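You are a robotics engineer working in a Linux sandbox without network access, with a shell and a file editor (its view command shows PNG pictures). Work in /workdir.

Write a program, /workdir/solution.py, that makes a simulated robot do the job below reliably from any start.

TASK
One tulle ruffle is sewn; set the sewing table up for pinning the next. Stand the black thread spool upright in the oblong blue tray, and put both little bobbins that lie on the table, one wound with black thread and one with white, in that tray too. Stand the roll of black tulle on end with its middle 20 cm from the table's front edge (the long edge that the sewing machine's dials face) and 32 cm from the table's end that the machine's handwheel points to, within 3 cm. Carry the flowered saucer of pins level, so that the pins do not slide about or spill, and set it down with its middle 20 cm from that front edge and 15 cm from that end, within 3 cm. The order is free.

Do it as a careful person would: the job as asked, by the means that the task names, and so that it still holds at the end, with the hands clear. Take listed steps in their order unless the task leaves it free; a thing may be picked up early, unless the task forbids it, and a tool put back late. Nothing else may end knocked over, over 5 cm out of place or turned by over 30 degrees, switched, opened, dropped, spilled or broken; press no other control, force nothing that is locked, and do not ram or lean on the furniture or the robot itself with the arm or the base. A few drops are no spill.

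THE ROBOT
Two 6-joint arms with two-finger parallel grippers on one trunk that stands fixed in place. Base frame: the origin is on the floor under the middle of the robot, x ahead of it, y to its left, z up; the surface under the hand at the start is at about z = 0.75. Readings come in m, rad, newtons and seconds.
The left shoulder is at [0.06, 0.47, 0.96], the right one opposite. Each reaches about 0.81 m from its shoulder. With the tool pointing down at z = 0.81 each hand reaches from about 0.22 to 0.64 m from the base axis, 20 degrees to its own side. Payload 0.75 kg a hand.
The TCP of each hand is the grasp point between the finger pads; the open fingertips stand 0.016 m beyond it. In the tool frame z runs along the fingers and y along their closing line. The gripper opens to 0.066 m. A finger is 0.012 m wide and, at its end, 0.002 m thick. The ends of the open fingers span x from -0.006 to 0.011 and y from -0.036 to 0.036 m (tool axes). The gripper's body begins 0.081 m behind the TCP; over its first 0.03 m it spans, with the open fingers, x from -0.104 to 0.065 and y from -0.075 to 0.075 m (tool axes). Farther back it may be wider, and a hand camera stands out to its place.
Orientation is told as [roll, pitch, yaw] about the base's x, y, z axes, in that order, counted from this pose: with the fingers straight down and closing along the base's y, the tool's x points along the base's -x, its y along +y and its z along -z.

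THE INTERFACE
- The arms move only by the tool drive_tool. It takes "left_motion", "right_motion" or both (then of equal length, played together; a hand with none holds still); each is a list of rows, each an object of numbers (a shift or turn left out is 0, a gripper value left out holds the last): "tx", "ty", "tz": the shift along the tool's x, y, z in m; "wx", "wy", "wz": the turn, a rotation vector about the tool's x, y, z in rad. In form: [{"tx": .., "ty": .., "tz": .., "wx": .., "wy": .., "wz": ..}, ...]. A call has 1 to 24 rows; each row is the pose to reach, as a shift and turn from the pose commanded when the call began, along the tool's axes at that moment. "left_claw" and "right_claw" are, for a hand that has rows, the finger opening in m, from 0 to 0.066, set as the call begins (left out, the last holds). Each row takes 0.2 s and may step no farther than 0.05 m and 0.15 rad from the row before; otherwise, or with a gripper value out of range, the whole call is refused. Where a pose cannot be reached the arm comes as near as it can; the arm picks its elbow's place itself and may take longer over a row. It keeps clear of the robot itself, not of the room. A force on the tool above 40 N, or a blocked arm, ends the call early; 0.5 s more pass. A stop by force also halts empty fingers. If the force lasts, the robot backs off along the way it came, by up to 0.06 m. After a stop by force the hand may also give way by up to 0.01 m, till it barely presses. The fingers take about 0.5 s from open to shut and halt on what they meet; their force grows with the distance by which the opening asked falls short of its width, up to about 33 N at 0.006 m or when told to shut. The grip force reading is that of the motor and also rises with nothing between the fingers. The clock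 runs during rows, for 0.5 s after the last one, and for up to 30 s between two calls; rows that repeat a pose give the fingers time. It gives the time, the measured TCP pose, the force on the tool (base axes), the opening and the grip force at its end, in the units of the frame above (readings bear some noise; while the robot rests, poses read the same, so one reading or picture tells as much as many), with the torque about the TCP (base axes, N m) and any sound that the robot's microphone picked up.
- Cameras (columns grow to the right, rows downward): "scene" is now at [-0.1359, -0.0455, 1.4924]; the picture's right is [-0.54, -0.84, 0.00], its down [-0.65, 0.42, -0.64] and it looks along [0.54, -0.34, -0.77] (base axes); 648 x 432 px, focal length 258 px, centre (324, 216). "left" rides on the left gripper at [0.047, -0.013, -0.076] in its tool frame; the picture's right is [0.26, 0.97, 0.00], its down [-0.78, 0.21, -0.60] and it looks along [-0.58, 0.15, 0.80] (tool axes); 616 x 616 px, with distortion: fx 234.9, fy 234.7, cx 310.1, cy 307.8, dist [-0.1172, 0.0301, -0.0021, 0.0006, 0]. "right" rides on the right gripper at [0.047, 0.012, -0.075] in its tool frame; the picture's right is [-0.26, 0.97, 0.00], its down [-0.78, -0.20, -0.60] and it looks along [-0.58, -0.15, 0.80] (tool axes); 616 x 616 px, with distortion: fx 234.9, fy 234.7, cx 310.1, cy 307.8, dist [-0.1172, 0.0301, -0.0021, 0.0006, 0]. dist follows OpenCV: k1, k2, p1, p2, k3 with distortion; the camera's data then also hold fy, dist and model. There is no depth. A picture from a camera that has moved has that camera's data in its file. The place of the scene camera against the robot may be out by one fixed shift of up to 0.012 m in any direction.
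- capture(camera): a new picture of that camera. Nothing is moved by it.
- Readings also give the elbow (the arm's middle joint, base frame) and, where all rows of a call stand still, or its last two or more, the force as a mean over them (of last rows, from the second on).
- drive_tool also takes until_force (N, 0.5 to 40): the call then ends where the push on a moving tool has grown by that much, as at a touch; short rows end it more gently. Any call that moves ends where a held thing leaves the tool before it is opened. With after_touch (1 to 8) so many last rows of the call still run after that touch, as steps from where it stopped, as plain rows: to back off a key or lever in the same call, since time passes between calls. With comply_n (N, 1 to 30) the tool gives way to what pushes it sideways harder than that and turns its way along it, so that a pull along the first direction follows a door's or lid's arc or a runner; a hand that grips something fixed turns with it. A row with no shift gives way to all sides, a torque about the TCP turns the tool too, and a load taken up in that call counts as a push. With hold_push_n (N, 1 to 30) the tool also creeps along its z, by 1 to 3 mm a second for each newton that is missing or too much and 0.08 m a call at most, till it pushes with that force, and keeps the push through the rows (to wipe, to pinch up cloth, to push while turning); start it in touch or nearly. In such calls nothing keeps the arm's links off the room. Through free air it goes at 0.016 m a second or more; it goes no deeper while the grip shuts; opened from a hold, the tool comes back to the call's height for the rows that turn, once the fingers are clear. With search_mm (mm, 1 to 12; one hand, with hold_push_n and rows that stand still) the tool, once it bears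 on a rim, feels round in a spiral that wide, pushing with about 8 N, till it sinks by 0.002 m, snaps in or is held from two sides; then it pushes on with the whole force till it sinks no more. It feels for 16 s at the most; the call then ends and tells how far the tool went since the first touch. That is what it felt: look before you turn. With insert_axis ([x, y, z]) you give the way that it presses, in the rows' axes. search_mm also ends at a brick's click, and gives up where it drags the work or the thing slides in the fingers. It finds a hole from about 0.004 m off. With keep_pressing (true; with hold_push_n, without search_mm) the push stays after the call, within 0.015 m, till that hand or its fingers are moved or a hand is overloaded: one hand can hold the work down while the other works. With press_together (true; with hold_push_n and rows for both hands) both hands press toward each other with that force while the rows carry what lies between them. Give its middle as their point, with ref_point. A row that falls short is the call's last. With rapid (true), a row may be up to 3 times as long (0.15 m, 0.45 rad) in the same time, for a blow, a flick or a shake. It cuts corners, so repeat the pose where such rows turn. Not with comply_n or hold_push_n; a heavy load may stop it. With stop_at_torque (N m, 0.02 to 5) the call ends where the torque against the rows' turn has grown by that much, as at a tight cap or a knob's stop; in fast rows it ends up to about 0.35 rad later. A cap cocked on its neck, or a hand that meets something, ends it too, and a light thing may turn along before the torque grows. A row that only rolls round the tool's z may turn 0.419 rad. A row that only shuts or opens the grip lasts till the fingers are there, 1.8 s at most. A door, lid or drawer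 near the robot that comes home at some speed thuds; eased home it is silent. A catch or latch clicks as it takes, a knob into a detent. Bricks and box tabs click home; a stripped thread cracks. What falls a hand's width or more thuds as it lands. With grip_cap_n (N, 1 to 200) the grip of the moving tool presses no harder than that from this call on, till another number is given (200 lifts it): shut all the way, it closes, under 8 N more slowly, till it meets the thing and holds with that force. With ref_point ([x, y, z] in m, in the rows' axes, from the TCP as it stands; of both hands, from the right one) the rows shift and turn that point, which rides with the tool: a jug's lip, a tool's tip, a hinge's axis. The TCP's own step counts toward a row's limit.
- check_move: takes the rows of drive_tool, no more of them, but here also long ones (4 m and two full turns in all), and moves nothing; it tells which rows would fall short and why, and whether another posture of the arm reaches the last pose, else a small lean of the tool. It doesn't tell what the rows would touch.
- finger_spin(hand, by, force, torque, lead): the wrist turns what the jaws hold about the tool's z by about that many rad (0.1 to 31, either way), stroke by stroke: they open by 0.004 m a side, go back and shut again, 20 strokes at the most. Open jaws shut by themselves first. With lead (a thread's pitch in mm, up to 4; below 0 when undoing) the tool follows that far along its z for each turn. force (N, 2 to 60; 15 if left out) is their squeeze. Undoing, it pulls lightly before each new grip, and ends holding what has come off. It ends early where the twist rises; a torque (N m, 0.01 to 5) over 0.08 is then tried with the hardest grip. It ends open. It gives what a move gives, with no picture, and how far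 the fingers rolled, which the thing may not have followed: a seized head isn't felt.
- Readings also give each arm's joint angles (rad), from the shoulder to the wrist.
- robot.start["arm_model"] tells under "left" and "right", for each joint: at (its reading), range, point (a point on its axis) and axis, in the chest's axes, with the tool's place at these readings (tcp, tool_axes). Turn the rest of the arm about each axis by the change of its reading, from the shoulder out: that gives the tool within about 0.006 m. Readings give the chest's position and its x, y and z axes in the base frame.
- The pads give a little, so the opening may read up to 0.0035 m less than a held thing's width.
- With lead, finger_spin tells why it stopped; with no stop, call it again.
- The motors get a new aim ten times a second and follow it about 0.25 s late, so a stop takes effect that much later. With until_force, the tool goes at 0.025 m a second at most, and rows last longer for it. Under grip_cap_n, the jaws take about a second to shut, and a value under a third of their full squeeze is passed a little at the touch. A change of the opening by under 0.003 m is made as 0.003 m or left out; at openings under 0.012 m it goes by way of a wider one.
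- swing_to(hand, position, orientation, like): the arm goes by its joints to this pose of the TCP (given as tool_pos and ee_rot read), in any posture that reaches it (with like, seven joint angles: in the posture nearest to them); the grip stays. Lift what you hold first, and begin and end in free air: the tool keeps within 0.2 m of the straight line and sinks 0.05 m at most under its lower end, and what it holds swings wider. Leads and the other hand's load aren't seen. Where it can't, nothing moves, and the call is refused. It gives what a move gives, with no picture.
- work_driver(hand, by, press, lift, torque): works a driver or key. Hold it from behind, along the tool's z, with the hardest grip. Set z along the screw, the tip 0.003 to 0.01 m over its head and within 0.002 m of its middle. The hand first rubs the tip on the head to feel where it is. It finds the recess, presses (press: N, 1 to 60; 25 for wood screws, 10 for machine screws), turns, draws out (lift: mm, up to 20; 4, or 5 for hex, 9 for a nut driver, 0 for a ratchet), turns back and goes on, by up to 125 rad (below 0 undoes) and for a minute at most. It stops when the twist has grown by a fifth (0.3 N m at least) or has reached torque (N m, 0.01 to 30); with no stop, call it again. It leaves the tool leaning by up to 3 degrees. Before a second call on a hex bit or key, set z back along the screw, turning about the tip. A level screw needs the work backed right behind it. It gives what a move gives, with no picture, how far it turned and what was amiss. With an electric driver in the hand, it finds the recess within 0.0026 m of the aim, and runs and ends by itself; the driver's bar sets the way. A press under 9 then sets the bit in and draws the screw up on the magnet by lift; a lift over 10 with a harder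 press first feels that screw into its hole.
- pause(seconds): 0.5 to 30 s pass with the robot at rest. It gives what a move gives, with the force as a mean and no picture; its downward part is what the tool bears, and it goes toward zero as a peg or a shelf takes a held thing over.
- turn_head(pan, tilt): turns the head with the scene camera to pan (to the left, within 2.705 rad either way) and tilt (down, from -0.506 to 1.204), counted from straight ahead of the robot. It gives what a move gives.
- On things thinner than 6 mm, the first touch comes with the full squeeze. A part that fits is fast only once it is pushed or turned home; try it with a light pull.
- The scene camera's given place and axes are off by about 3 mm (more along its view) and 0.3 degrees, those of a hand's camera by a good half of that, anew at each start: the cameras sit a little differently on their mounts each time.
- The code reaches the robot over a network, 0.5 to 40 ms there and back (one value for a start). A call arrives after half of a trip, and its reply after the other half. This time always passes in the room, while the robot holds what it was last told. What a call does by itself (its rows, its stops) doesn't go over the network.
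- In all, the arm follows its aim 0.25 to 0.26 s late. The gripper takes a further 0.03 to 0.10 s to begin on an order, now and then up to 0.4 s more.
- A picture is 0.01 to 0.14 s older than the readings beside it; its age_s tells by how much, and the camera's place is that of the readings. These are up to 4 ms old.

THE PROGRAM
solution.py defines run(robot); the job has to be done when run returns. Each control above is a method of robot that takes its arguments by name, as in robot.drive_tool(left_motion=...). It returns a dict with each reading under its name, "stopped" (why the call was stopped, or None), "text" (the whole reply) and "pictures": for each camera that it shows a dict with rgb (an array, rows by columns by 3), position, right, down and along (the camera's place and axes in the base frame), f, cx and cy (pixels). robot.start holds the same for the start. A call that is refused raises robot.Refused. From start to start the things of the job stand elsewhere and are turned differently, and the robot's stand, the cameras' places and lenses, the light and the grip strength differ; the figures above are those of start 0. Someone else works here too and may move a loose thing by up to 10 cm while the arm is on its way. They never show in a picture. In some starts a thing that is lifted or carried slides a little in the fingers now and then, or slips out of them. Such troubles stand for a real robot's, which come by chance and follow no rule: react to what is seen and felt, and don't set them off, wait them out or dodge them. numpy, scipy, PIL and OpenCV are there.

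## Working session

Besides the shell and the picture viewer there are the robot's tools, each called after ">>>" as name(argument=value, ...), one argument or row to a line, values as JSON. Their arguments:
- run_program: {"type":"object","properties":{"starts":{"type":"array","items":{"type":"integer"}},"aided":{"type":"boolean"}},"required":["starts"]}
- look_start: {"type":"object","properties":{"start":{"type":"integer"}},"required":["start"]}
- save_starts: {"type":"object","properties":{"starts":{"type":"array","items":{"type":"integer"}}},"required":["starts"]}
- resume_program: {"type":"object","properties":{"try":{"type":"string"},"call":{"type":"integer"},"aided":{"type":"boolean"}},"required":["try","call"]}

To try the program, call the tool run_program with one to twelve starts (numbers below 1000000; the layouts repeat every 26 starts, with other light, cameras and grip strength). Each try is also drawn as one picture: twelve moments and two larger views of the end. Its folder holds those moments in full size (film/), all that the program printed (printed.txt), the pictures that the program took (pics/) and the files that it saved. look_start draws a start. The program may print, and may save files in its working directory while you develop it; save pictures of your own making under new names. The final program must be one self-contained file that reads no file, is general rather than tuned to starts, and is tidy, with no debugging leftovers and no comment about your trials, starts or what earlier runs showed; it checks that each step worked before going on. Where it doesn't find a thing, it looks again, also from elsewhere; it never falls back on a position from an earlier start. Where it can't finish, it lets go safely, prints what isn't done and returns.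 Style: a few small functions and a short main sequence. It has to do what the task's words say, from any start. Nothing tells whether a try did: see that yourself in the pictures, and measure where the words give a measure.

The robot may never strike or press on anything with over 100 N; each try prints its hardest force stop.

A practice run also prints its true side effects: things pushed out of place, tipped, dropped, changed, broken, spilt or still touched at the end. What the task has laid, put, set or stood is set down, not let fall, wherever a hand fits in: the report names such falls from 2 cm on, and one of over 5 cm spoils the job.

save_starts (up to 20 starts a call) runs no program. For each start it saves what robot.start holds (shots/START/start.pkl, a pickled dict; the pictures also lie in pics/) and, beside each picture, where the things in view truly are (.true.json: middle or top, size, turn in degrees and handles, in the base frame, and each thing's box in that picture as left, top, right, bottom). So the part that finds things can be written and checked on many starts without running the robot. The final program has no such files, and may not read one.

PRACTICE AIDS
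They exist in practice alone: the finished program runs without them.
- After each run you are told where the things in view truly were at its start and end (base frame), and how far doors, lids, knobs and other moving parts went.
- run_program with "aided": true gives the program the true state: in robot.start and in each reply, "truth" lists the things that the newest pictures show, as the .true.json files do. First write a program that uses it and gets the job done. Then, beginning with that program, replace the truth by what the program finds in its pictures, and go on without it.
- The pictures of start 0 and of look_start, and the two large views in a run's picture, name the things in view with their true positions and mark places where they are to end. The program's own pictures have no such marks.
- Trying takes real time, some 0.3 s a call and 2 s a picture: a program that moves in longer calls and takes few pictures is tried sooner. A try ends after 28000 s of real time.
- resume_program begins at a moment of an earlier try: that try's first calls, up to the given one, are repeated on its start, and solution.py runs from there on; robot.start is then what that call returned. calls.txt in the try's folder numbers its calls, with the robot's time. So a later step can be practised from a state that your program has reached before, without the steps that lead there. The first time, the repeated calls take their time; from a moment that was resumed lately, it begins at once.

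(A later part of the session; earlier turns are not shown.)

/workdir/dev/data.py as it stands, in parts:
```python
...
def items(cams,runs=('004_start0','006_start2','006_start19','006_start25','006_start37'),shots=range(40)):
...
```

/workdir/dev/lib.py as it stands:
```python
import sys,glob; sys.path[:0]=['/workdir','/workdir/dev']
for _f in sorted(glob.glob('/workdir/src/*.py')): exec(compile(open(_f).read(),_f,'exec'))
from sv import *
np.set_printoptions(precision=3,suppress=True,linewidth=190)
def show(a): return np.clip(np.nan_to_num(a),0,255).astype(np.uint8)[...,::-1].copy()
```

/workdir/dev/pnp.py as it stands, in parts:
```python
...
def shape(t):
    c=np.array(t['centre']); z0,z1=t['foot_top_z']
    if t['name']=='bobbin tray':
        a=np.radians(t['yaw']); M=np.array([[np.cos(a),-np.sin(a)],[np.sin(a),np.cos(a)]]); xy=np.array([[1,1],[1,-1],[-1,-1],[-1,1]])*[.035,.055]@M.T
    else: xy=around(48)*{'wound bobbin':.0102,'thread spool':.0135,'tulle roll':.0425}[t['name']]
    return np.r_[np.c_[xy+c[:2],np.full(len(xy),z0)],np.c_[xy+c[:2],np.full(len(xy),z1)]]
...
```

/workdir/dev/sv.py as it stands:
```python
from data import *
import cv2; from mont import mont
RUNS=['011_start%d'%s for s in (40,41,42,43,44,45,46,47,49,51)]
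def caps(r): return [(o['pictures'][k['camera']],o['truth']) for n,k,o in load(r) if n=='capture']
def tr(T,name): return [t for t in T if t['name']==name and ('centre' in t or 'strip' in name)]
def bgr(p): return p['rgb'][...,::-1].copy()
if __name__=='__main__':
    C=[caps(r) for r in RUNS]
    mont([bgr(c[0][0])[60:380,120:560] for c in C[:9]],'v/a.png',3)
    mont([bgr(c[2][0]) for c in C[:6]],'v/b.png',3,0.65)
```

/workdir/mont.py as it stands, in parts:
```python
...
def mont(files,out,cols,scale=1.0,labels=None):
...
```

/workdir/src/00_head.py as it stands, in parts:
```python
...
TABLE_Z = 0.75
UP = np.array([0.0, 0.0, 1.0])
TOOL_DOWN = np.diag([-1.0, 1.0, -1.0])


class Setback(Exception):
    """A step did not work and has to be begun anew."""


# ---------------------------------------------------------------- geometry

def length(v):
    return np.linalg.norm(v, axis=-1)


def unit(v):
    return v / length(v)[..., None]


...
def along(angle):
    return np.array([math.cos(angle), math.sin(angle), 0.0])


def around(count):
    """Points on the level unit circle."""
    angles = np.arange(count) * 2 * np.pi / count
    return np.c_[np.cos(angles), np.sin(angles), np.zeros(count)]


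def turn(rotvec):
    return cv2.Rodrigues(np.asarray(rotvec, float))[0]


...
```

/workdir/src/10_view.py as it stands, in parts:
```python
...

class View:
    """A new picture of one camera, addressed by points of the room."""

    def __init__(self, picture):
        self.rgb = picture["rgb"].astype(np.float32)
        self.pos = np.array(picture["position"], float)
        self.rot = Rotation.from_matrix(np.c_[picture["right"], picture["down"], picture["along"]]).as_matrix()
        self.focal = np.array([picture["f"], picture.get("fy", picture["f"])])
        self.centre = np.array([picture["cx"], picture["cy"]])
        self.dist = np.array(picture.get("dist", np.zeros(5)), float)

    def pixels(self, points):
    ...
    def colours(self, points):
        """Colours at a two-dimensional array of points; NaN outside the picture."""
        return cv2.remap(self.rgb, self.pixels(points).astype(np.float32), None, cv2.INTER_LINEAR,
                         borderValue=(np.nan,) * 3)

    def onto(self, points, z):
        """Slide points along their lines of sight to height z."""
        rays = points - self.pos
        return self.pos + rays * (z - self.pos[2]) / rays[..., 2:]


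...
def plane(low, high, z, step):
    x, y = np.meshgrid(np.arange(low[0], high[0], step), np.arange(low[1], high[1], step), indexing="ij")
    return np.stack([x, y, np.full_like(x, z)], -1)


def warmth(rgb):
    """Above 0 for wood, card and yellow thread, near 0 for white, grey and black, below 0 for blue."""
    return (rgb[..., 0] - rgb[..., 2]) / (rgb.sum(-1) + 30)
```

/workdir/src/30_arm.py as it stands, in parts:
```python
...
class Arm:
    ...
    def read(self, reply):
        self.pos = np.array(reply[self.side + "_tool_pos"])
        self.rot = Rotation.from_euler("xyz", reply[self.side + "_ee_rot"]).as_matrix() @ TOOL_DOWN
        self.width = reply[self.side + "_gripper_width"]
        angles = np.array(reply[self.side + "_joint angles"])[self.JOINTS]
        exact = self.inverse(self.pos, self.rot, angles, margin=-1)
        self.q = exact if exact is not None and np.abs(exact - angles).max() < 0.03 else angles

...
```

View /workdir/v/a.png

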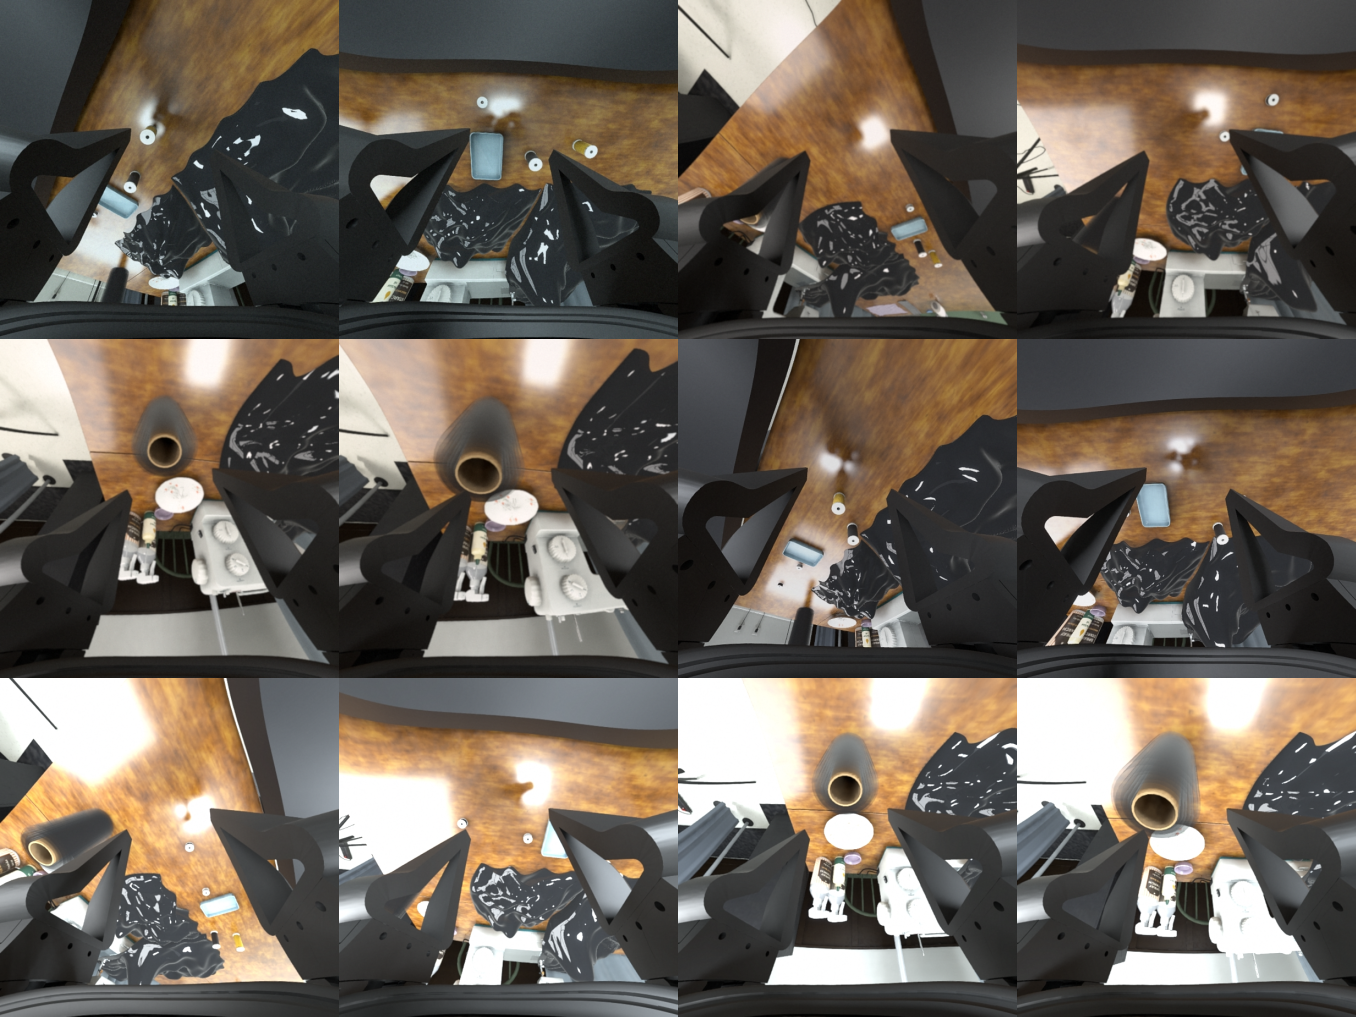

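```bash
cd /workdir; python3 - <<'E'
s=open('src/00_head.py').read()
s=s.replace('''TOOL_DOWN = np.diag([-1.0, 1.0, -1.0])
''','''TOOL_DOWN = np.diag([-1.0, 1.0, -1.0])

# Sizes of the things (m): radius and height.
SIZES = {"bobbin": (0.0102, 0.012), "spool": (0.0135, 0.055), "roll": (0.043, 0.16), "saucer": (0.074, 0.028)}
CORE_RADIUS = 0.021
TRAY_HALF, TRAY_HEIGHT, TRAY_WALL, TRAY_FLOOR = np.array([0.035, 0.055]), 0.016, 0.004, 0.002
TOP_THICKNESS = 0.022
''')
open('src/00_head.py','w').write(s)
E
cat >> src/10_view.py <<'E'

def paleness(rgb):
    return rgb.min(-1)


def neighbours(image, radius, count=12):
    """For each cell of an image, the values on a circle round it (along a new first axis)."""
    pad = int(radius) + 2
    wide = np.pad(image, pad, mode="edge")
    rows, cols = image.shape
    return np.stack([wide[i:i + rows, j:j + cols] for i, j, _ in np.rint(around(count) * radius).astype(int) + pad])


def peaks(score, grid, least, spacing, most):
    score = np.nan_to_num(score).astype(np.float32)
    top = (score >= cv2.dilate(score, np.ones((spacing, spacing), np.uint8))) & (score > least)
    return grid[top][np.argsort(-score[top])[:most]]


def level_axes(normal):
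    """Axes (rows) whose third is the normal."""
    first = unit(np.cross([0.0, 1.0, 0.01], normal))
    return np.array([first, np.cross(normal, first), normal])


def spoke_edges(view, centre, normal, radii, change, count):
    """On each spoke of a circle, the first point where change(colours along the spoke) rises clearly."""
    spokes = centre + (around(count) @ level_axes(normal))[:, None] * np.linspace(*radii, 60)[:, None]
    levels = np.nan_to_num(change(view.colours(spokes))).astype(np.float32)
    slopes = np.gradient(cv2.GaussianBlur(levels, (0, 1), 2.0), axis=1)
    points = []
    for spoke, level, slope in zip(spokes, levels, slopes):
        i = int(np.argmax(level > max(0.08, 0.35 * level.max())))
        while 0 < i < 58 and slope[i + 1] > slope[i]:
            i += 1
        while i > 1 and slope[i - 1] > slope[i]:
            i -= 1
        if 0 < i < 57 and slope[i] > 0:
            weights = np.maximum(slope - 0.7 * slope[i], 0) * (np.abs(np.arange(60) - i) < 8)
            points.append(np.average(spoke, 0, weights))
    return np.reshape(points, (-1, 3))


def fit_circle(view, edge, centre, normal, radius):
    """The circle of known radius, facing about that way, that is seen at the edge points; and their misses (px)."""
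    rays, tilts = unit(edge - view.pos), level_axes(normal)[:2]

    def misses(x):
        facing = unit(normal + x[3:] @ tilts)
        ranges = (x[:3] - view.pos) @ facing / (rays @ facing)
        spokes = view.pos + rays * ranges[:, None] - x[:3]
        squash = np.abs(np.sum(unit(spokes) * unit(np.cross(rays, np.cross(facing, spokes))), 1))
        return (length(spokes) - radius) * squash / np.abs(ranges) * view.focal[0]

    x = np.r_[centre, 0, 0]
    for scale in (2.0, 0.4):
        x = least_squares(lambda x: np.r_[misses(x), 3 * x[3:]], x, loss="cauchy", f_scale=scale,
                          x_scale=[0.001] * 3 + [0.03] * 2, max_nfev=15).x
    return x[:3], unit(normal + x[3:] @ tilts), misses(x)


Circle = namedtuple("Circle", "centre normal share")


def trace_circle(view, centre, normal, radius, change, spans, count=36):
    """Fit a circle to the edge near a guess. Its size tells its distance; share is how much of it was seen."""
    facing = normal
    for span in spans:
        edge = spoke_edges(view, centre, facing, np.multiply(span, radius), change, count)
        if len(edge) < count / 3:
            return Circle(centre, normal, 0.0)
        guess = view.pos + (centre - view.pos) * radius / np.median(length(edge - centre))
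        centre, facing, miss = fit_circle(view, edge, guess, normal, radius)
    size = radius / length(centre - view.pos) * view.focal[0]
    return Circle(centre, facing, np.sum(np.abs(miss) < 0.35 + min(0.025 * size, 1.0)) / count)

E
cat > src/20_find.py <<'E'

# ---------------------------------------------------------------- finding things

def find_table_edge(view, low, high, z, across):
    """The straight edge where wood begins along base axis `across`: a point on it and its slant (rad), or None."""
    grid = plane(low, high, z, 0.002)
    wood = np.clip(np.nan_to_num(warmth(view.colours(grid))), 0, 0.2).astype(np.float32)
    grid, wood = (grid.swapaxes(0, 1), wood.T.copy()) if across == 0 else (grid, wood)
    rise = np.gradient(cv2.GaussianBlur(wood, (0, 1), 1.5), axis=1)
    middle, slants = len(rise) // 2, np.linspace(-0.12, 0.12, 121)
    votes = np.array([cv2.warpAffine(rise, np.array([[1, -s, s * middle], [0, 1, 0]]), rise.shape[::-1]).mean(0)
                      for s in slants])
    slant, place = np.unravel_index(votes.argmax(), votes.shape)
    return (grid[middle, place], slants[slant]) if votes.max() > 0.008 else None


def find_roll(view, low, high):
    """The top of the roll, known by its ring of card in black tulle."""
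    grid = plane(low, high, TABLE_Z + SIZES["roll"][1], 0.002)
    rgb = cv2.GaussianBlur(view.colours(grid), (0, 0), 0.8)
    tan = rgb[..., 0] - rgb[..., 2]
    ring, tulle = np.sort(neighbours(tan, 9.7, 16), 0), np.sort(neighbours(tan, 15.5, 16), 0)
    dark = np.sort(neighbours(rgb[..., 0], 15.5, 16), 0)[9] < 130
    for spot in peaks((ring[2:10].mean(0) - tulle[6:14].mean(0)) * dark, grid, 6, 9, 3):
        circle = trace_circle(view, spot, UP, CORE_RADIUS, rise_of(lambda c: c[..., 0] - c[..., 2]),
                              [(1.45, 0.7), (1.3, 0.8)])
        if circle.share > 0.55 and length(circle.centre - spot) < 0.25 * length(spot - view.pos):
            return circle
    return None


def rise_of(measure):
    def change(rgb):
        values = measure(rgb)
        return (values - np.median(values[:, :4], 1, keepdims=True)) / 100
    return change


def trace_saucer(view, centre, normal):
    return trace_circle(view, centre, normal, SIZES["saucer"][0], rise_of(paleness),
                        [(1.25, 0.75), (1.12, 0.88), (1.07, 0.93)], 90)


def find_saucer(view, low, high):
    """The rim of the saucer, a white disc on the darker table."""
    grid = plane(low, high, TABLE_Z + SIZES["saucer"][1], 0.004)
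    pale = cv2.GaussianBlur(paleness(view.colours(grid)), (0, 0), 1.0)
    steps = np.sort(np.nan_to_num(neighbours(pale, 15, 24) - neighbours(pale, 22, 24)), 0)
    for spot in peaks(steps[6:18].mean(0), grid, 15, 9, 3):
        circle = trace_saucer(view, spot, UP)
        if circle.share > 0.4 and length(circle.centre - spot) < 0.2 * length(spot - view.pos):
            return circle
    return None

E
cat > dev/t5.py <<'E'
from lib import *
import time
for r in RUNS:
    c=caps(r); T=c[0][1]; s=tr(T,'sewing table front strip')[0]['top']; fx,ey=s[0]-.14,s[1]-.818
    t0=time.time()
    f=find_table_edge(View(c[2][0]),(0.0,0.72),(0.4,1.1),TABLE_Z-TOP_THICKNESS,0)
    v=View(c[0][0]); e=find_table_edge(v,(0.35,-0.85),(0.9,-0.2),TABLE_Z,1)
    R=np.array([*tr(T,'tulle roll')[0]['centre'][:2],0.91]); S=np.array([*tr(T,'flowered saucer')[0]['centre'][:2],0.778])
    mm=lambda a:np.round(a*1e3).astype(int)
    out='%s front %d (%.1f) end %d (%.1f)'%(r[-2:],mm(f[0][0]-fx),np.degrees(f[1]),mm(e[0][1]-ey),np.degrees(e[1]))
    for i in (0,6,7):
        v=View(c[i][0]); a=find_roll(v,(0.25,-0.6),(0.8,0.1)); b=find_saucer(v,(0.25,-0.6),(0.9,0.1))
        for n,k,G in (('R',a,R),('S',b,S)):
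            out+=' %s%d '%(n,i)+('None' if k is None else '%s %.2f'%(mm((v.onto(k.centre,G[2]) if i==0 else k.centre)-G)[:2 if i==0 else 3],k.share))
    print(out,'%.1f'%(time.time()-t0))
E
python3 dev/t5.py
```

```text
40 front 14 (1.5) end -16 (-1.1) R0 [ 6 -1] 0.94 S0 [13 -4] 0.90 R6 [-4 -5  2] 0.97 S6 [-3 -2  3] 0.86 R7 [-7 -4  3] 0.64 S7 [-1 -1  3] 0.63 1.0
41 front 2 (1.4) end -2 (-0.5) R0 [1 9] 0.97 S0 [2 9] 0.97 R6 [ -5 -11   0] 0.94 S6 [-10 -23   1] 0.82 R7 [-4 -7  0] 0.81 S7 [ -7 -17   3] 0.68 1.1
42 front 14 (0.0) end -16 (-0.9) R0 [ 6 -2] 0.67 S0 [10 -2] 1.00 R6 [-6 -2  4] 0.97 S6 [-9 -7  2] 1.00 R7 [-6 -2  2] 0.92 S7 [-8 -7  0] 1.00 1.2
43 front 6 (0.0) end -10 (-0.8) R0 [-1  2] 0.78 S0 [2 2] 0.78 R6 [-4  2 -1] 0.94 S6 [-9 12 -3] 0.87 R7 [-6 -1  0] 0.67 S7 [-6  6 -7] 0.63 1.2
44 front 12 (0.0) end -18 (-1.0) R0 [21 -2] 0.97 S0 [27 -2] 0.99 R6 [-1 -1  2] 0.94 S6 [2 0 6] 0.84 R7 [-2  2  1] 0.86 S7 [1 3 6] 0.66 1.2
45 front 10 (0.0) end -14 (-0.9) R0 [5 0] 0.67 S0 [10  2] 0.84 R6 [-4 -6  3] 0.92 S6 [ -1 -18   7] 0.93 R7 [-6  0  4] 0.81 S7 [ 6 -7  1] 0.77 1.0
46 front 10 (1.8) end -18 (-1.4) R0 [ 6 -7] 0.94 S0 [10 -8] 0.83 R6 [-4  0  3] 0.92 S6 [-7 -4  3] 0.87 R7 [-9  0  2] 0.69 S7 [-8 -5  2] 0.72 1.0
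47 front 4 (0.0) end -12 (-0.6) R0 [3 2] 0.61 S0 [10  2] 1.00 R6 [-2  3  3] 0.92 S6 [-4 10  6] 0.97 R7 [-1  2  0] 0.86 S7 [-3  7  2] 0.96 1.1
49 front 2 (0.6) end -16 (-0.8) R0 [ 61 402] 0.64 S0 [ 7 -1] 0.97 R6 [-6  3  1] 0.94 S6 [-14  -2  -3] 0.98 R7 [-12   3   0] 0.72 S7 [-14  -8  -6] 0.92 1.2
51 front 2 (0.0) end -14 (-0.8) R0 [5 2] 1.00 S0 [9 1] 0.94 R6 [-2  2  0] 0.94 S6 [-6 -1 -3] 0.89 R7 [-4  1 -1] 0.86 S7 [-7 -4 -4] 0.64 1.1
```

```bash
cd /workdir; python3 - <<'E'
s=open('src/20_find.py').read()
s=s.replace('''    wood = np.clip(np.nan_to_num(warmth(view.colours(grid))), 0, 0.2).astype(np.float32)
''','''    wood = np.nan_to_num(tan(view.colours(grid)))
''').replace('votes.max() > 0.008','votes.max() > 4')
s=s.replace('''    tan = rgb[..., 0] - rgb[..., 2]
    ring, tulle = np.sort(neighbours(tan, 9.7, 16), 0), np.sort(neighbours(tan, 15.5, 16), 0)
''','''    ring, tulle = (np.sort(neighbours(tan(rgb), radius, 16), 0) for radius in (9.7, 15.5))
''').replace('rise_of(lambda c: c[..., 0] - c[..., 2])','rise_of(tan)')
open('src/20_find.py','w').write(s)
s=open('src/10_view.py').read()
s=s.replace('''def warmth(rgb):
    """Above 0 for wood, card and yellow thread, near 0 for white, grey and black, below 0 for blue."""
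    return (rgb[..., 0] - rgb[..., 2]) / (rgb.sum(-1) + 30)
''','''def tan(rgb):
    """Above 0 for wood, card and yellow thread, near 0 for white, grey and black, below 0 for blue."""
    return rgb[..., 0] - rgb[..., 2]


def warmth(rgb):
    return tan(rgb) / (rgb.sum(-1) + 30)
''').replace('''self.centre = np.array([picture["cx"], picture["cy"]])''','''self.centre = np.array([picture["cx"], picture["cy"]]) - 0.5''')
open('src/10_view.py','w').write(s)
E
python3 dev/t5.py | cut -c1-75
cat > dev/t6.py <<'E'
from lib import *
def dbg(view,low,high,R):
    grid = plane(low, high, TABLE_Z + SIZES["roll"][1], 0.002)
    rgb = cv2.GaussianBlur(view.colours(grid), (0, 0), 0.8)
    ring, tulle = (np.sort(neighbours(tan(rgb), radius, 16), 0) for radius in (9.7, 15.5))
    dark = np.sort(neighbours(rgb[..., 0], 15.5, 16), 0)[9] < 130
    sc=(ring[2:10].mean(0) - tulle[6:14].mean(0)) * dark
    o=''
    for p in peaks(sc,grid,2,9,3):
        i,j=np.rint((p[:2]-low)/0.002).astype(int); o+=' [d %d sc %.0f]'%(length(p-R)*1e3,sc[i,j])
    return o
for r in RUNS:
    c=caps(r); T=c[0][1]; R=np.array([*tr(T,'tulle roll')[0]['centre'][:2],0.91])
    print(r,dbg(View(c[0][0]),(0.25,-0.6),(0.8,0.1),R),'|',dbg(View(c[6][0]),(0.25,-0.6),(0.8,0.1),R))
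E
python3 dev/t6.py
```

```text
40 front 8 (0.0) end -10 (0.0) R0 [ 3 -3] 0.86 S0 [ 9 -5] 0.91 R6 [-4 -4  3
41 front -4 (0.0) end 4 (0.0) R0 [-2  8] 0.89 S0 [-1  8] 0.98 R6 [ -5 -11  
42 front 8 (0.0) end -10 (-0.5) R0 [ 3 -2] 0.64 S0 [ 7 -3] 1.00 R6 [-6 -2  
43 front 0 (0.0) end -6 (0.0) R0 [-3  1] 0.78 S0 [-1  1] 0.78 R6 [ 86 -21  
44 front 6 (-0.7) end -12 (0.0) R0 [18 -2] 0.92 S0 [24 -3] 0.99 R6 [-1 -1  
45 front 4 (0.0) end -8 (0.0) R0 [1 0] 0.61 S0 [6 0] 0.83 R6 [-3 -6  3] 0.9
46 front 4 (0.0) end -14 (-0.5) R0 [ 4 -8] 0.89 S0 [ 7 -9] 0.83 R6 [-4  1  
47 front 0 (0.0) end -6 (0.0) R0 None S0 [7 1] 1.00 R6 [-2  4  3] 0.94 S6 [
49 front -6 (0.0) end -10 (0.0) R0 [ 58 401] 0.64 S0 [ 3 -1] 0.97 R6 [-6  4
51 front -2 (-1.3) end -8 (0.0) R0 [1 2] 0.97 S0 [5 1] 0.94 R6 [-2  2  0] 0
011_start40  [d 290 sc 32] [d 2 sc 25] [d 179 sc 17] |  [d 136 sc 35] [d 6 sc 28] [d 124 sc 22]
011_start41  [d 327 sc 40] [d 9 sc 33] [d 218 sc 19] |  [d 12 sc 30] [d 175 sc 13] [d 122 sc 12]
011_start42  [d 332 sc 31] [d 2 sc 17] [d 223 sc 16] |  [d 94 sc 37] [d 104 sc 32] [d 4 sc 29]
011_start43  [d 326 sc 33] [d 7 sc 27] [d 218 sc 17] |  [d 96 sc 38] [d 4 sc 35] [d 96 sc 25]
011_start44  [d 314 sc 30] [d 16 sc 29] [d 211 sc 14] |  [d 0 sc 38] [d 122 sc 37] [d 196 sc 14]
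011_start45  [d 296 sc 34] [d 2 sc 19] [d 348 sc 17] |  [d 6 sc 38] [d 124 sc 37] [d 58 sc 32]
011_start46  [d 303 sc 32] [d 7 sc 28] [d 194 sc 14] |  [d 129 sc 37] [d 3 sc 34] [d 153 sc 18]
011_start47  [d 337 sc 32] [d 60 sc 16] [d 225 sc 16] |  [d 65 sc 35] [d 5 sc 34] [d 136 sc 16]
011_start49  [d 354 sc 27] [d 400 sc 16] [d 4 sc 13] |  [d 6 sc 37] [d 171 sc 6] [d 174 sc 5]
011_start51  [d 326 sc 24] [d 2 sc 19] [d 377 sc 15] |  [d 124 sc 38] [d 90 sc 31] [d 2 sc 30]
```

```bash
cd /workdir; python3 - <<'E'
s=open('src/20_find.py').read()
a=s.index('def find_roll'); b=s.index('def rise_of')
s=s[:a]+'''def spot_roll(view, low, high):
    """The top of the roll from afar, where it shows as a dark column against the table."""
    radius, height = SIZES["roll"]
    grid = plane(low, high, TABLE_Z, 0.003)
    away = unit((grid - view.pos) * [1, 1, 0])
    side = np.cross(UP, away)
    sights = [(side * s, z) for s in (-1, 1) for z in (0.02, 0.06, 0.1, 0.14)] + [(-away, 0), (away, height)] * 2

    def dark(points):
        return np.clip((125 - view.colours(points)[..., 0]) / 50, 0, 1)

    steps = [dark(grid + out * (radius - 0.008) + UP * z) - dark(grid + out * (radius + 0.007) + UP * z) for out, z in sights]
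    score = cv2.GaussianBlur(np.nan_to_num(np.mean(steps, 0)), (0, 0), 1.0) * dark(grid + UP * height / 2)
    found = peaks(score, grid, 0.45, 9, 1)
    return found[0] + UP * height if len(found) else None


def find_roll(view, low, high):
    """The top of the roll from near by, known by its ring of card in black tulle."""
    grid = plane(low, high, TABLE_Z + SIZES["roll"][1], 0.002)
    red = cv2.GaussianBlur(view.colours(grid)[..., 0], (0, 0), 0.8)
    ring = np.max([neighbours(red, radius, 16) for radius in (8.7, 9.7, 10.7)], 0)
    steps = np.sort(ring - np.maximum(neighbours(red, 15, 16), neighbours(red, 5, 16)), 0)
    circles = [trace_circle(view, spot, UP, CORE_RADIUS, rise_of(tan), [(1.45, 0.7), (1.3, 0.8)])
               for spot in peaks(steps[2:10].mean(0), grid, 8, 9, 3)]
    return best_circle(circles, view, grid[0, 0, 2], 0.55)


def best_circle(circles, view, z, least):
    """The most complete of the circles whose size suits their height."""
    circles = [c for c in circles if c.share > least and abs(c.centre[2] - z) < 0.01 + 0.12 * length(c.centre - view.pos)]
    return max(circles, key=lambda c: c.share, default=None)


'''+s[b:]
a=s.index('    for spot in peaks(steps[6:18]')
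s=s[:a]+'''    circles = [trace_saucer(view, spot, UP) for spot in peaks(steps[6:18].mean(0), grid, 15, 9, 3)]
    return best_circle(circles, view, grid[0, 0, 2], 0.4)

'''
open('src/20_find.py','w').write(s)
s=open('dev/t5.py').read()
s=s.replace("a=find_roll(v,(0.25,-0.6),(0.8,0.1));","a=find_roll(v,(0.25,-0.6),(0.8,0.1)) if i else Circle(spot_roll(v,(0.2,-0.6),(0.8,0.1)),UP,1);")
s=s.replace("out='%s front %d (%.1f) end %d (%.1f)'%(r[-2:],mm(f[0][0]-fx),np.degrees(f[1]),mm(e[0][1]-ey),np.degrees(e[1]))","out='%s f %d e %d'%(r[-2:],mm(f[0][0]-fx),mm(e[0][1]-ey))")
open('dev/t5.py','w').write(s)
E
python3 dev/t5.py
cat > dev/t6.py <<'E'
from lib import *
E=[]
for name,pic,T,o,cn in items(['scene']):
    v=View(pic); R=tr(T,'tulle roll'); S=tr(T,'flowered saucer')
    a=spot_roll(v,(0.2,-0.6),(0.8,0.1)); b=find_saucer(v,(0.25,-0.6),(0.9,0.1))
    if not R or not S: continue
    E.append((name,-1 if a is None else int(1e3*length(a[:2]-R[0]['centre'][:2])),-1 if b is None else int(1e3*length(v.onto(b.centre,.778)[:2]-S[0]['centre'][:2]))))
print(' '.join('%s:%d,%d'%e for e in E))
E
python3 dev/t6.py
```

```text
40 f 8 e -10 R0 [11 -5] 1.00 S0 [ 9 -5] 0.91 R6 [-4 -4  3] 0.97 S6 [-2 -1  4] 0.86 R7 [-8 -3  5] 0.64 S7 [-1  0  3] 0.62 1.9
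41 f -4 e 4 R0 [8 4] 1.00 S0 [-1  8] 0.98 R6 [ -5 -11   0] 0.94 S6 [ -9 -22   2] 0.82 R7 [-4 -6  1] 0.83 S7 [ -7 -17   3] 0.68 1.6
42 f 8 e -10 R0 [ 3 -3] 1.00 S0 [ 7 -3] 1.00 R6 [-6 -2  4] 0.97 S6 [-8 -6  2] 1.00 R7 [-6 -2  2] 0.92 S7 [-7 -6  1] 1.00 1.5
43 f 0 e -6 R0 [-7  1] 1.00 S0 [-1  1] 0.78 R6 [-4  2  0] 0.94 S6 [-9 13 -3] 0.87 R7 [-6 -2  0] 0.72 S7 [ 16  17 -28] 0.62 1.5
44 f 6 e -12 R0 [27 -6] 1.00 S0 [24 -3] 0.99 R6 [-1 -1  2] 0.94 S6 [2 1 7] 0.84 R7 [-2  2  1] 0.89 S7 [1 3 6] 0.67 1.7
45 f 4 e -8 R0 [11 -5] 1.00 S0 [6 0] 0.83 R6 [-3 -6  3] 0.92 S6 [  0 -17   7] 0.93 R7 [-6  0  4] 0.81 S7 [ 6 -7  2] 0.76 1.6
46 f 4 e -14 R0 [-21   1] 1.00 S0 [ 7 -9] 0.83 R6 [-4  1  4] 0.92 S6 [-6 -4  4] 0.87 R7 [-9  0  3] 0.67 S7 [-8 -4  2] 0.71 1.5
47 f 0 e -6 R0 [2 1] 1.00 S0 [7 1] 1.00 R6 [-2  4  3] 0.92 S6 [-4 11  6] 0.97 R7 [-6  2  3] 0.69 S7 [-3  7  3] 0.96 1.5
49 f -6 e -10 R0 [-5  1] 1.00 S0 [ 3 -1] 0.97 R6 [-6  4  2] 0.94 S6 [-13  -2  -2] 0.99 R7 [-11   1   2] 0.72 S7 [-13  -8  -5] 0.92 1.8
51 f -2 e -8 R0 [-14   8] 1.00 S0 [5 1] 0.94 R6 [-2  2  1] 0.94 S6 [-6  0 -2] 0.89 R7 [-7  2  1] 0.67 S7 [-7 -3 -4] 0.64 1.6
s0s:11,362 s1s:8,7 s2s:11,10 s3s:7,1 s4s:8,7 s5s:22,20 s6s:7,3 s7s:7,17 s8s:9,10 s9s:10,5 s10s:19,14 s11s:7,15 s12s:13,14 s13s:9,10 s14s:5,1 s15s:14,12 s16s:22,23 s17s:5,5 s18s:10,14 s19s:9,5 s20s:9,4 s21s:13,16 s22s:12,252 s23s:5,7 s24s:15,15 s25s:2,6 s26s:5,2 s27s:8,8 s28s:16,14 s29s:2,9 s30s:10,11 s31s:11,5 s32s:26,20 s33s:14,8 s34s:19,13 s35s:14,7 s36s:7,15 s37s:16,12 s38s:19,15 s39s:17,19 004_start0:3:8,373 006_start2:4:11,8 006_start2:59:11,8 006_start19:4:9,5 006_start19:57:9,4 006_start25:4:2,2 006_start25:61:2,1 006_start37:4:19,15 006_start37:61:19,14
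```

```bash
cd /workdir; cat > dev/t7.py <<'E'
from lib import *
A=[]
for name,pic,T,o,cn in items(['left','right'],shots=[],runs=['006_start2','006_start19','006_start25','006_start37']+RUNS):
    t=tr(T,'bobbin tray')
    if not t: continue
    v=View(pic); c=np.array(t[0]['centre']); uv=v.pixels(c); d=length(c-v.pos)
    if uv[1]<290 and 100<uv[0]<516 and uv[1]>60: A.append((d,name,show(v.colours(plane(c-0.09,c+0.09,0.758,0.0009)))))
A.sort(key=lambda a:a[0]); print(len(A))
A=A[:14]+A[14::2][:7]
mont([a[2] for a in A],'v/a.png',7,1,['%.2f'%a[0] for a in A])
E
rm v/a.png; python3 dev/t7.py
```

```text
71
```

View /workdir/v/a.png

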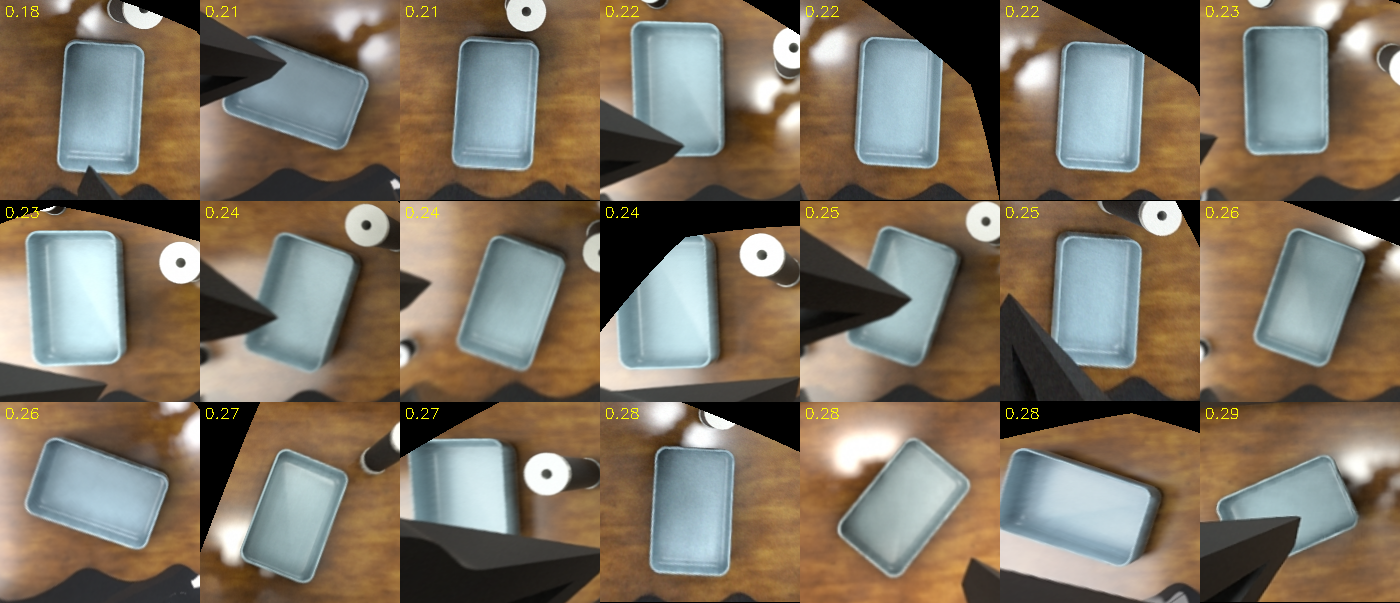

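```bash
cd /workdir; python3 - <<'E'
s=open('src/10_view.py').read()
s=s.replace('''        self.rgb = picture["rgb"].astype(np.float32)
''','''        self.rgb = white_balanced(picture["rgb"].astype(np.float32))
''').replace('''class View:''','''def white_balanced(rgb):
    """Take out the colour cast that the robot's own dark grey parts show."""
    pixels = cv2.blur(rgb, (4, 4))[::4, ::4].reshape(-1, 3)
    bright = pixels.max(1)
    grey = pixels[(bright > 20) & (bright < 110) & (pixels.min(1) > 0.7 * bright)]
    return rgb / np.median(grey / grey.mean(1, keepdims=True), 0) if len(grey) > 200 else rgb


class View:''').replace('''def paleness''','''def blueness(rgb):
    return (rgb[..., 1:].mean(-1) - rgb[..., 0]) / (rgb.sum(-1) + 30)


def paleness''')
open('src/10_view.py','w').write(s)
s=open('src/20_find.py').read()
a=s.index('    found = peaks(score, grid, 0.45'); b=s.index('def best_circle')
s=s[:a]+'''    for column in peaks(score, grid, 0.45, 9, 1):
        return next(iter(ring_spots(view, column - 0.06, column + 0.06)), column + UP * height)
    return None


def ring_spots(view, low, high):
    """Places at the height of the roll's top that look like its ring of card in black tulle."""
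    grid = plane(low, high, TABLE_Z + SIZES["roll"][1], 0.002)
    red = cv2.GaussianBlur(view.colours(grid)[..., 0], (0, 0), 0.8)
    ring = np.mean([neighbours(red, radius, 16) for radius in (9.2, 9.7, 10.2)], 0)
    steps = np.sort(ring - np.maximum(neighbours(red, 15, 16), neighbours(red, 4, 16)), 0)
    return peaks(steps[2:12].mean(0), grid, 4, 9, 3)


def find_roll(view, low, high):
    """The top of the roll from near by."""
    circles = [trace_circle(view, spot, UP, CORE_RADIUS, rise_of(tan), [(1.45, 0.7), (1.3, 0.8)])
               for spot in ring_spots(view, low, high)]
    return best_circle(circles, view, TABLE_Z + SIZES["roll"][1], 0.55)


'''+s[b:]
s+='''
def change_from_face(rgb):
    face = np.median(rgb[:, :4], 1, keepdims=True)
    return length(rgb - face) / length(face)


def find_flanges(view, low, high, z, radius):
    """Centres of pale discs with a dark hole, as on top of a bobbin or spool, at about height z."""
    grid = plane(low, high, z, radius / 8)
    rgb = cv2.GaussianBlur(view.colours(grid), (0, 0), 0.8)
    ring = np.sort(neighbours(paleness(rgb), 5), 0)
    white = (np.abs(neighbours(warmth(rgb), 5).mean(0)) < 0.1) & (ring[6] > 45)
    centres = []
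    for spot in peaks((ring[0] - paleness(rgb)) / (ring[6] + 10) * white, grid, 0.15, 7, 10):
        circle = best_circle([trace_circle(view, spot, UP, radius, change_from_face, [(0.55, 2.0), (0.6, 1.4)])], view, z, 0.7)
        if circle and length(view.onto(spot, circle.centre[2]) - circle.centre) < 0.2 * radius:
            centres.append(circle.centre)
    return centres


def thread_is_black(view, top):
    """Whether a spool's side is black; None if it is seen from too steeply above."""
    toward = view.pos - top
    if length(toward[:2]) < 0.28 * toward[2]:
        return None
    bearing = math.atan2(toward[1], toward[0])
    side = np.array([[top + 0.012 * along(bearing + a) - UP * depth for a in (-0.4, 0, 0.4)] for depth in (0.016, 0.022, 0.028)])
    rgb = np.median(view.colours(side), (0, 1))
    return bool(warmth(rgb) < 0.1 and rgb[0] < 130)


Thing = namedtuple("Thing", "kind top black")


def find_small(view, low, high):
    """The bobbins and spools that stand in a part of the table."""
    return [Thing(kind, top, thread_is_black(view, top) if kind == "spool" else None) for kind in ("bobbin", "spool")
            for top in find_flanges(view, low, high, TABLE_Z + SIZES[kind][1], SIZES[kind][0])]


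Tray = namedtuple("Tray", "foot yaw")


def tray_outline(view, tray):
    """The tray's silhouette, cast on the table's plane."""
    ring = around(16)[:, :2] @ turn(UP * np.pi / 16)[:2, :2]
    foot = tray.foot + np.c_[ring * 0.008 + np.sign(ring) * (TRAY_HALF - 0.008), np.zeros(16)] @ turn(UP * tray.yaw).T
    cast = view.onto(np.r_[foot, foot + UP * TRAY_HEIGHT], TABLE_Z)[:, :2]
    return cast[cv2.convexHull(cast.astype(np.float32), returnPoints=False)[:, 0]]


def outside_by(points, outline):
    sides = unit(np.roll(outline, -1, 0) - outline)
    normals = np.c_[sides[:, 1], -sides[:, 0]]
    return (points @ normals.T - np.sum(outline * normals, 1)).max(1)


def find_tray(view, low, high, sway):
    """The blue tray, whose foot may seem about sway (m) off the table's height. Parts of it may be hidden."""
    step = np.clip((view.pos[2] - TABLE_Z) / 250, 0.0006, 0.002)
    grid = plane(low, high, TABLE_Z, step)
    rgb = np.nan_to_num(cv2.GaussianBlur(view.colours(grid), (0, 0), 0.7))
    blue = cv2.morphologyEx((blueness(rgb) > 0.025).astype(np.uint8), cv2.MORPH_OPEN, np.ones((3, 3)))
    count, labels = cv2.connectedComponents(cv2.dilate(blue, np.ones((9, 9))))
    patch = labels == np.bincount(labels.ravel(), (blue * np.maximum(rgb[..., 2] - 70, 0)).ravel(), count).argmax()
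    blue *= patch
    if blue.sum() * step ** 2 < 0.25 * 4 * TRAY_HALF.prod():
        return None
    wood = (warmth(rgb) > 0.03).astype(np.uint8)
    rim = (blue > cv2.erode(blue, np.ones((3, 3))))
    firm = cv2.dilate(wood, np.ones((7, 7)))[rim][::3] > 0
    points = grid[rim][::3, :2]

    def misses(x):
        out = outside_by(points, tray_outline(view, Tray(x[:3], x[3]))) / step + 0.8
        return np.r_[np.where(firm, out, np.maximum(out, 0)), (x[2] - TABLE_Z) / sway]

    middle, _, angle = cv2.minAreaRect(points.astype(np.float32))
    fits = [least_squares(misses, [*middle, TABLE_Z, math.radians(angle) + quarter], loss="soft_l1",
                          x_scale=[0.001] * 3 + [0.02], max_nfev=25) for quarter in (0, np.pi / 2)]
    x = min(fits, key=lambda fit: fit.cost).x
    seen = np.sum(firm & (np.abs(misses(x)[:-1]) < 2)) * 3 * step / (4 * TRAY_HALF.sum())
    return Tray(x[:3], x[3]) if seen > 0.4 else None

'''
open('src/20_find.py','w').write(s)
E
python3 dev/t5.py | cut -c1-60
cat > dev/t8.py <<'E'
from lib import *
import time
A=[];out=[]; t0=time.time(); n=0
for name,pic,T,o,cn in items(sys.argv[1].split(','),shots=[],runs=['006_start2','006_start19','006_start25','006_start37']+RUNS):
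    t=tr(T,'bobbin tray')
    if not t: continue
    v=View(pic); c=np.array(t[0]['centre']); uv=v.pixels(c); d=length(c-v.pos)
    if cn=='scene' or (uv[1]<330 and 60<uv[0]<556 and uv[1]>40 and d<0.33):
        f=find_tray(v,*((c-0.15,c+0.15,0.008) if cn!='scene' else ((0.18,-0.4),(0.6,0.45),0.0005))); n+=1
        im=show(v.colours(plane(c-0.09,c+0.09,0.75,0.0012)))
        if f is not None:
            cv2.polylines(im,[((tray_outline(v,f)-c[:2]+0.09)/0.0012*16)[:,::-1].astype(np.int32)],True,(0,255,0),1,cv2.LINE_AA,4)
            e=np.r_[(f.foot-c+[0,0,.008])*1e3,(np.degrees(f.yaw)-t[0]['yaw']+90)%180-90]; out.append(e)
        A.append((im,'none' if f is None else '%d %d %d|%d'%tuple(e)))
print(n,len(out),(time.time()-t0)/n); print(np.percentile(out,[0,10,50,90,100],axis=0))
mont([a for a,b in A[:45]],'v/a.png',9,1,[b for a,b in A])
E
python3 dev/t8.py scene; rm v/a.png; python3 dev/t8.py left,right
```

```text
40 f 8 e -10 R0 [ 7 -3] 1.00 S0 [10 -5] 0.91 R6 [-4 -4  2] 0
41 f -4 e 4 R0 [0 8] 1.00 S0 [-1  8] 0.98 R6 [ -5 -11   1] 0
42 f 8 e -10 R0 [ 7 -3] 1.00 S0 [ 7 -3] 1.00 R6 [-6 -2  4] 0
43 f 0 e -6 R0 [-119  217] 1.00 S0 [-1  1] 0.76 R6 [-4  2  0
44 f 8 e -12 R0 [19 -4] 1.00 S0 [24 -3] 0.99 R6 [-8 -1 11] 0
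45 f 4 e -8 R0 [ 5 -3] 1.00 S0 [6 1] 0.84 R6 [-3 -6  3] 0.92
46 f 4 e -14 R0 [ 3 -7] 1.00 S0 [ 7 -9] 0.83 R6 [-4  1  4] 0
47 f -2 e -6 R0 [4 1] 1.00 S0 [7 1] 1.00 R6 [-2  4  4] 0.92 
49 f -6 e -10 R0 [ 1 -3] 1.00 S0 [ 3 -1] 0.96 R6 [-6  4  2] 
51 f -6 e -8 R0 [2 1] 1.00 S0 [5 1] 0.94 R6 [-2  2  1] 0.92 
10 10 0.23312489986419677
[[-0.416 -5.215 -1.185 -4.874]
 [ 3.164 -3.313 -1.012 -3.757]
 [ 7.675 -1.512 -0.665 -0.114]
 [12.375  4.2   -0.372  1.121]
 [16.446  6.618 -0.341  1.346]]
61 54 0.12456847800583136
[[-17.955 -29.425 -53.424 -84.574]
 [-10.502 -11.934 -19.691  -2.26 ]
 [ -2.255  -0.272  -5.013   1.159]
 [ 10.909   8.895   4.369   3.619]
 [ 42.559  18.73   21.677   6.517]]
```

View /workdir/v/a.png

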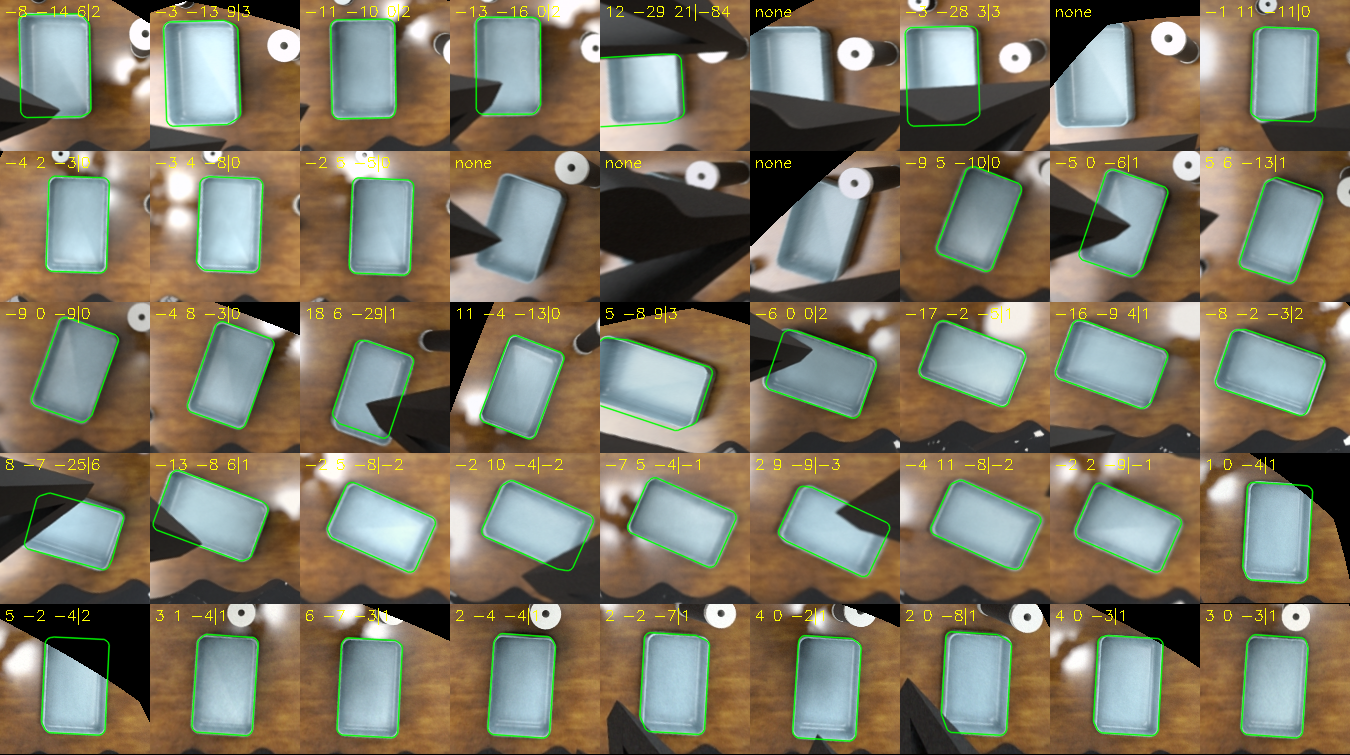

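```bash
cd /workdir; python3 - <<'E'
s=open('src/20_find.py').read()
a=s.index('def spot_roll'); b=s.index('def ring_spots')
s=s[:a]+'''def spot_roll(view, low, high):
    """The top of the roll from afar: a ring of card on a dark column that stands out against the table."""
    radius, height = SIZES["roll"]
    feet = ring_spots(view, low, high, 0, 40)[None] - UP * height
    if not feet.size:
        return None
    away = unit((feet - view.pos) * [1, 1, 0])
    sights = [(np.cross(UP, away) * s, z) for s in (-1, 1) for z in (0.02, 0.06, 0.1, 0.14)] + [(-away, 0), (away, height)]

    def dark(points):
        return np.nan_to_num(np.clip((125 - view.colours(points)[0, :, 0]) / 50, 0, 1))

    score = np.mean([dark(feet + out * (radius - 0.015) + UP * z) - dark(feet + out * (radius + 0.008) + UP * z)
                     for out, z in sights], 0)
    good = np.flatnonzero(score > max(0.45, score.max() - 0.12))
    return feet[0, good[0]] + UP * height if len(good) else None


'''+s[b:]
s=s.replace('def ring_spots(view, low, high):','def ring_spots(view, low, high, least, most):').replace('peaks(steps[2:12].mean(0), grid, 4, 9, 3)','peaks(steps[2:12].mean(0), grid, least, 9, most)').replace('for spot in ring_spots(view, low, high)]','for spot in ring_spots(view, low, high, 4, 3)]')
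open('src/20_find.py','w').write(s)
E
python3 dev/t5.py; python3 dev/t6.py
```

```text
40 f 8 e -10 R0 [ 6 -3] 1.00 S0 [10 -5] 0.91 R6 [-4 -4  2] 0.94 S6 [-2 -1  4] 0.86 R7 [-4 -3  3] 0.89 S7 [-1  0  3] 0.63 1.6
41 f -4 e 4 R0 [-1  7] 1.00 S0 [-1  8] 0.98 R6 [ -5 -11   1] 0.92 S6 [ -9 -22   2] 0.82 R7 [-8 -6  2] 0.67 S7 [ -7 -17   3] 0.67 1.6
42 f 8 e -10 R0 [ 6 -4] 1.00 S0 [ 7 -3] 1.00 R6 [-6 -2  4] 0.94 S6 [-8 -6  2] 1.00 R7 [-6 -2  2] 0.92 S7 [-7 -6  1] 1.00 1.7
43 f 0 e -6 R0 [0 0] 1.00 S0 [-1  1] 0.76 R6 [-4  2  0] 0.94 S6 [-9 13 -3] 0.86 R7 [-7  0 -2] 0.78 S7 [ 16  17 -28] 0.62 1.7
44 f 8 e -12 R0 [18 -4] 1.00 S0 [24 -3] 0.99 R6 [-8 -1 11] 0.72 S6 [2 1 7] 0.84 R7 [-4  2  0] 0.56 S7 [149 364  -6] 0.68 1.6
45 f 4 e -8 R0 [ 6 -2] 1.00 S0 [6 1] 0.84 R6 [-3 -6  3] 0.92 S6 [  0 -17   7] 0.93 R7 [-6  0  4] 0.81 S7 [ 6 -6  2] 0.76 1.6
46 f 4 e -14 R0 [ 3 -7] 1.00 S0 [ 7 -9] 0.83 R6 [-4  1  4] 0.89 S6 [-7 -4  4] 0.87 R7 [-10   1   4] 0.69 S7 [-8 -4  3] 0.72 1.4
47 f -2 e -6 R0 [3 1] 1.00 S0 [7 1] 1.00 R6 [-2  4  4] 0.92 S6 [-4 11  6] 0.97 R7 [-6  3  3] 0.64 S7 [-3  7  3] 0.94 1.6
49 f -6 e -10 R0 [ 2 -3] 1.00 S0 [ 3 -1] 0.96 R6 [-6  4  2] 0.94 S6 [-13  -2  -2] 0.99 R7 [-11   3  -1] 0.78 S7 [-13  -8  -5] 0.91 1.5
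51 f -6 e -8 R0 [2 0] 1.00 S0 [5 1] 0.94 R6 [-2  2  1] 0.92 S6 [-6  0 -2] 0.89 R7 [-3  1  0] 0.83 S7 [-7 -3 -4] 0.66 1.3
s0s:5,362 s1s:5,7 s2s:9,10 s3s:59,1 s4s:1,7 s5s:7,20 s6s:4,3 s7s:18,17 s8s:11,10 s9s:6,5 s10s:-1,14 s11s:26,15 s12s:11,14 s13s:-1,10 s14s:1,1 s15s:7,12 s16s:17,23 s17s:2,5 s18s:9,13 s19s:4,5 s20s:3,4 s21s:15,16 s22s:7,252 s23s:8,7 s24s:7,15 s25s:2,5 s26s:2,2 s27s:-1,8 s28s:13,14 s29s:7,9 s30s:5,11 s31s:4,5 s32s:18,20 s33s:5,8 s34s:9,13 s35s:7,7 s36s:11,15 s37s:10,12 s38s:13,16 s39s:16,19 004_start0:3:5,373 006_start2:4:7,8 006_start2:59:7,8 006_start19:4:4,5 006_start19:57:4,4 006_start25:4:3,3 006_start25:61:5,3 006_start37:4:12,15 006_start37:61:12,14
```

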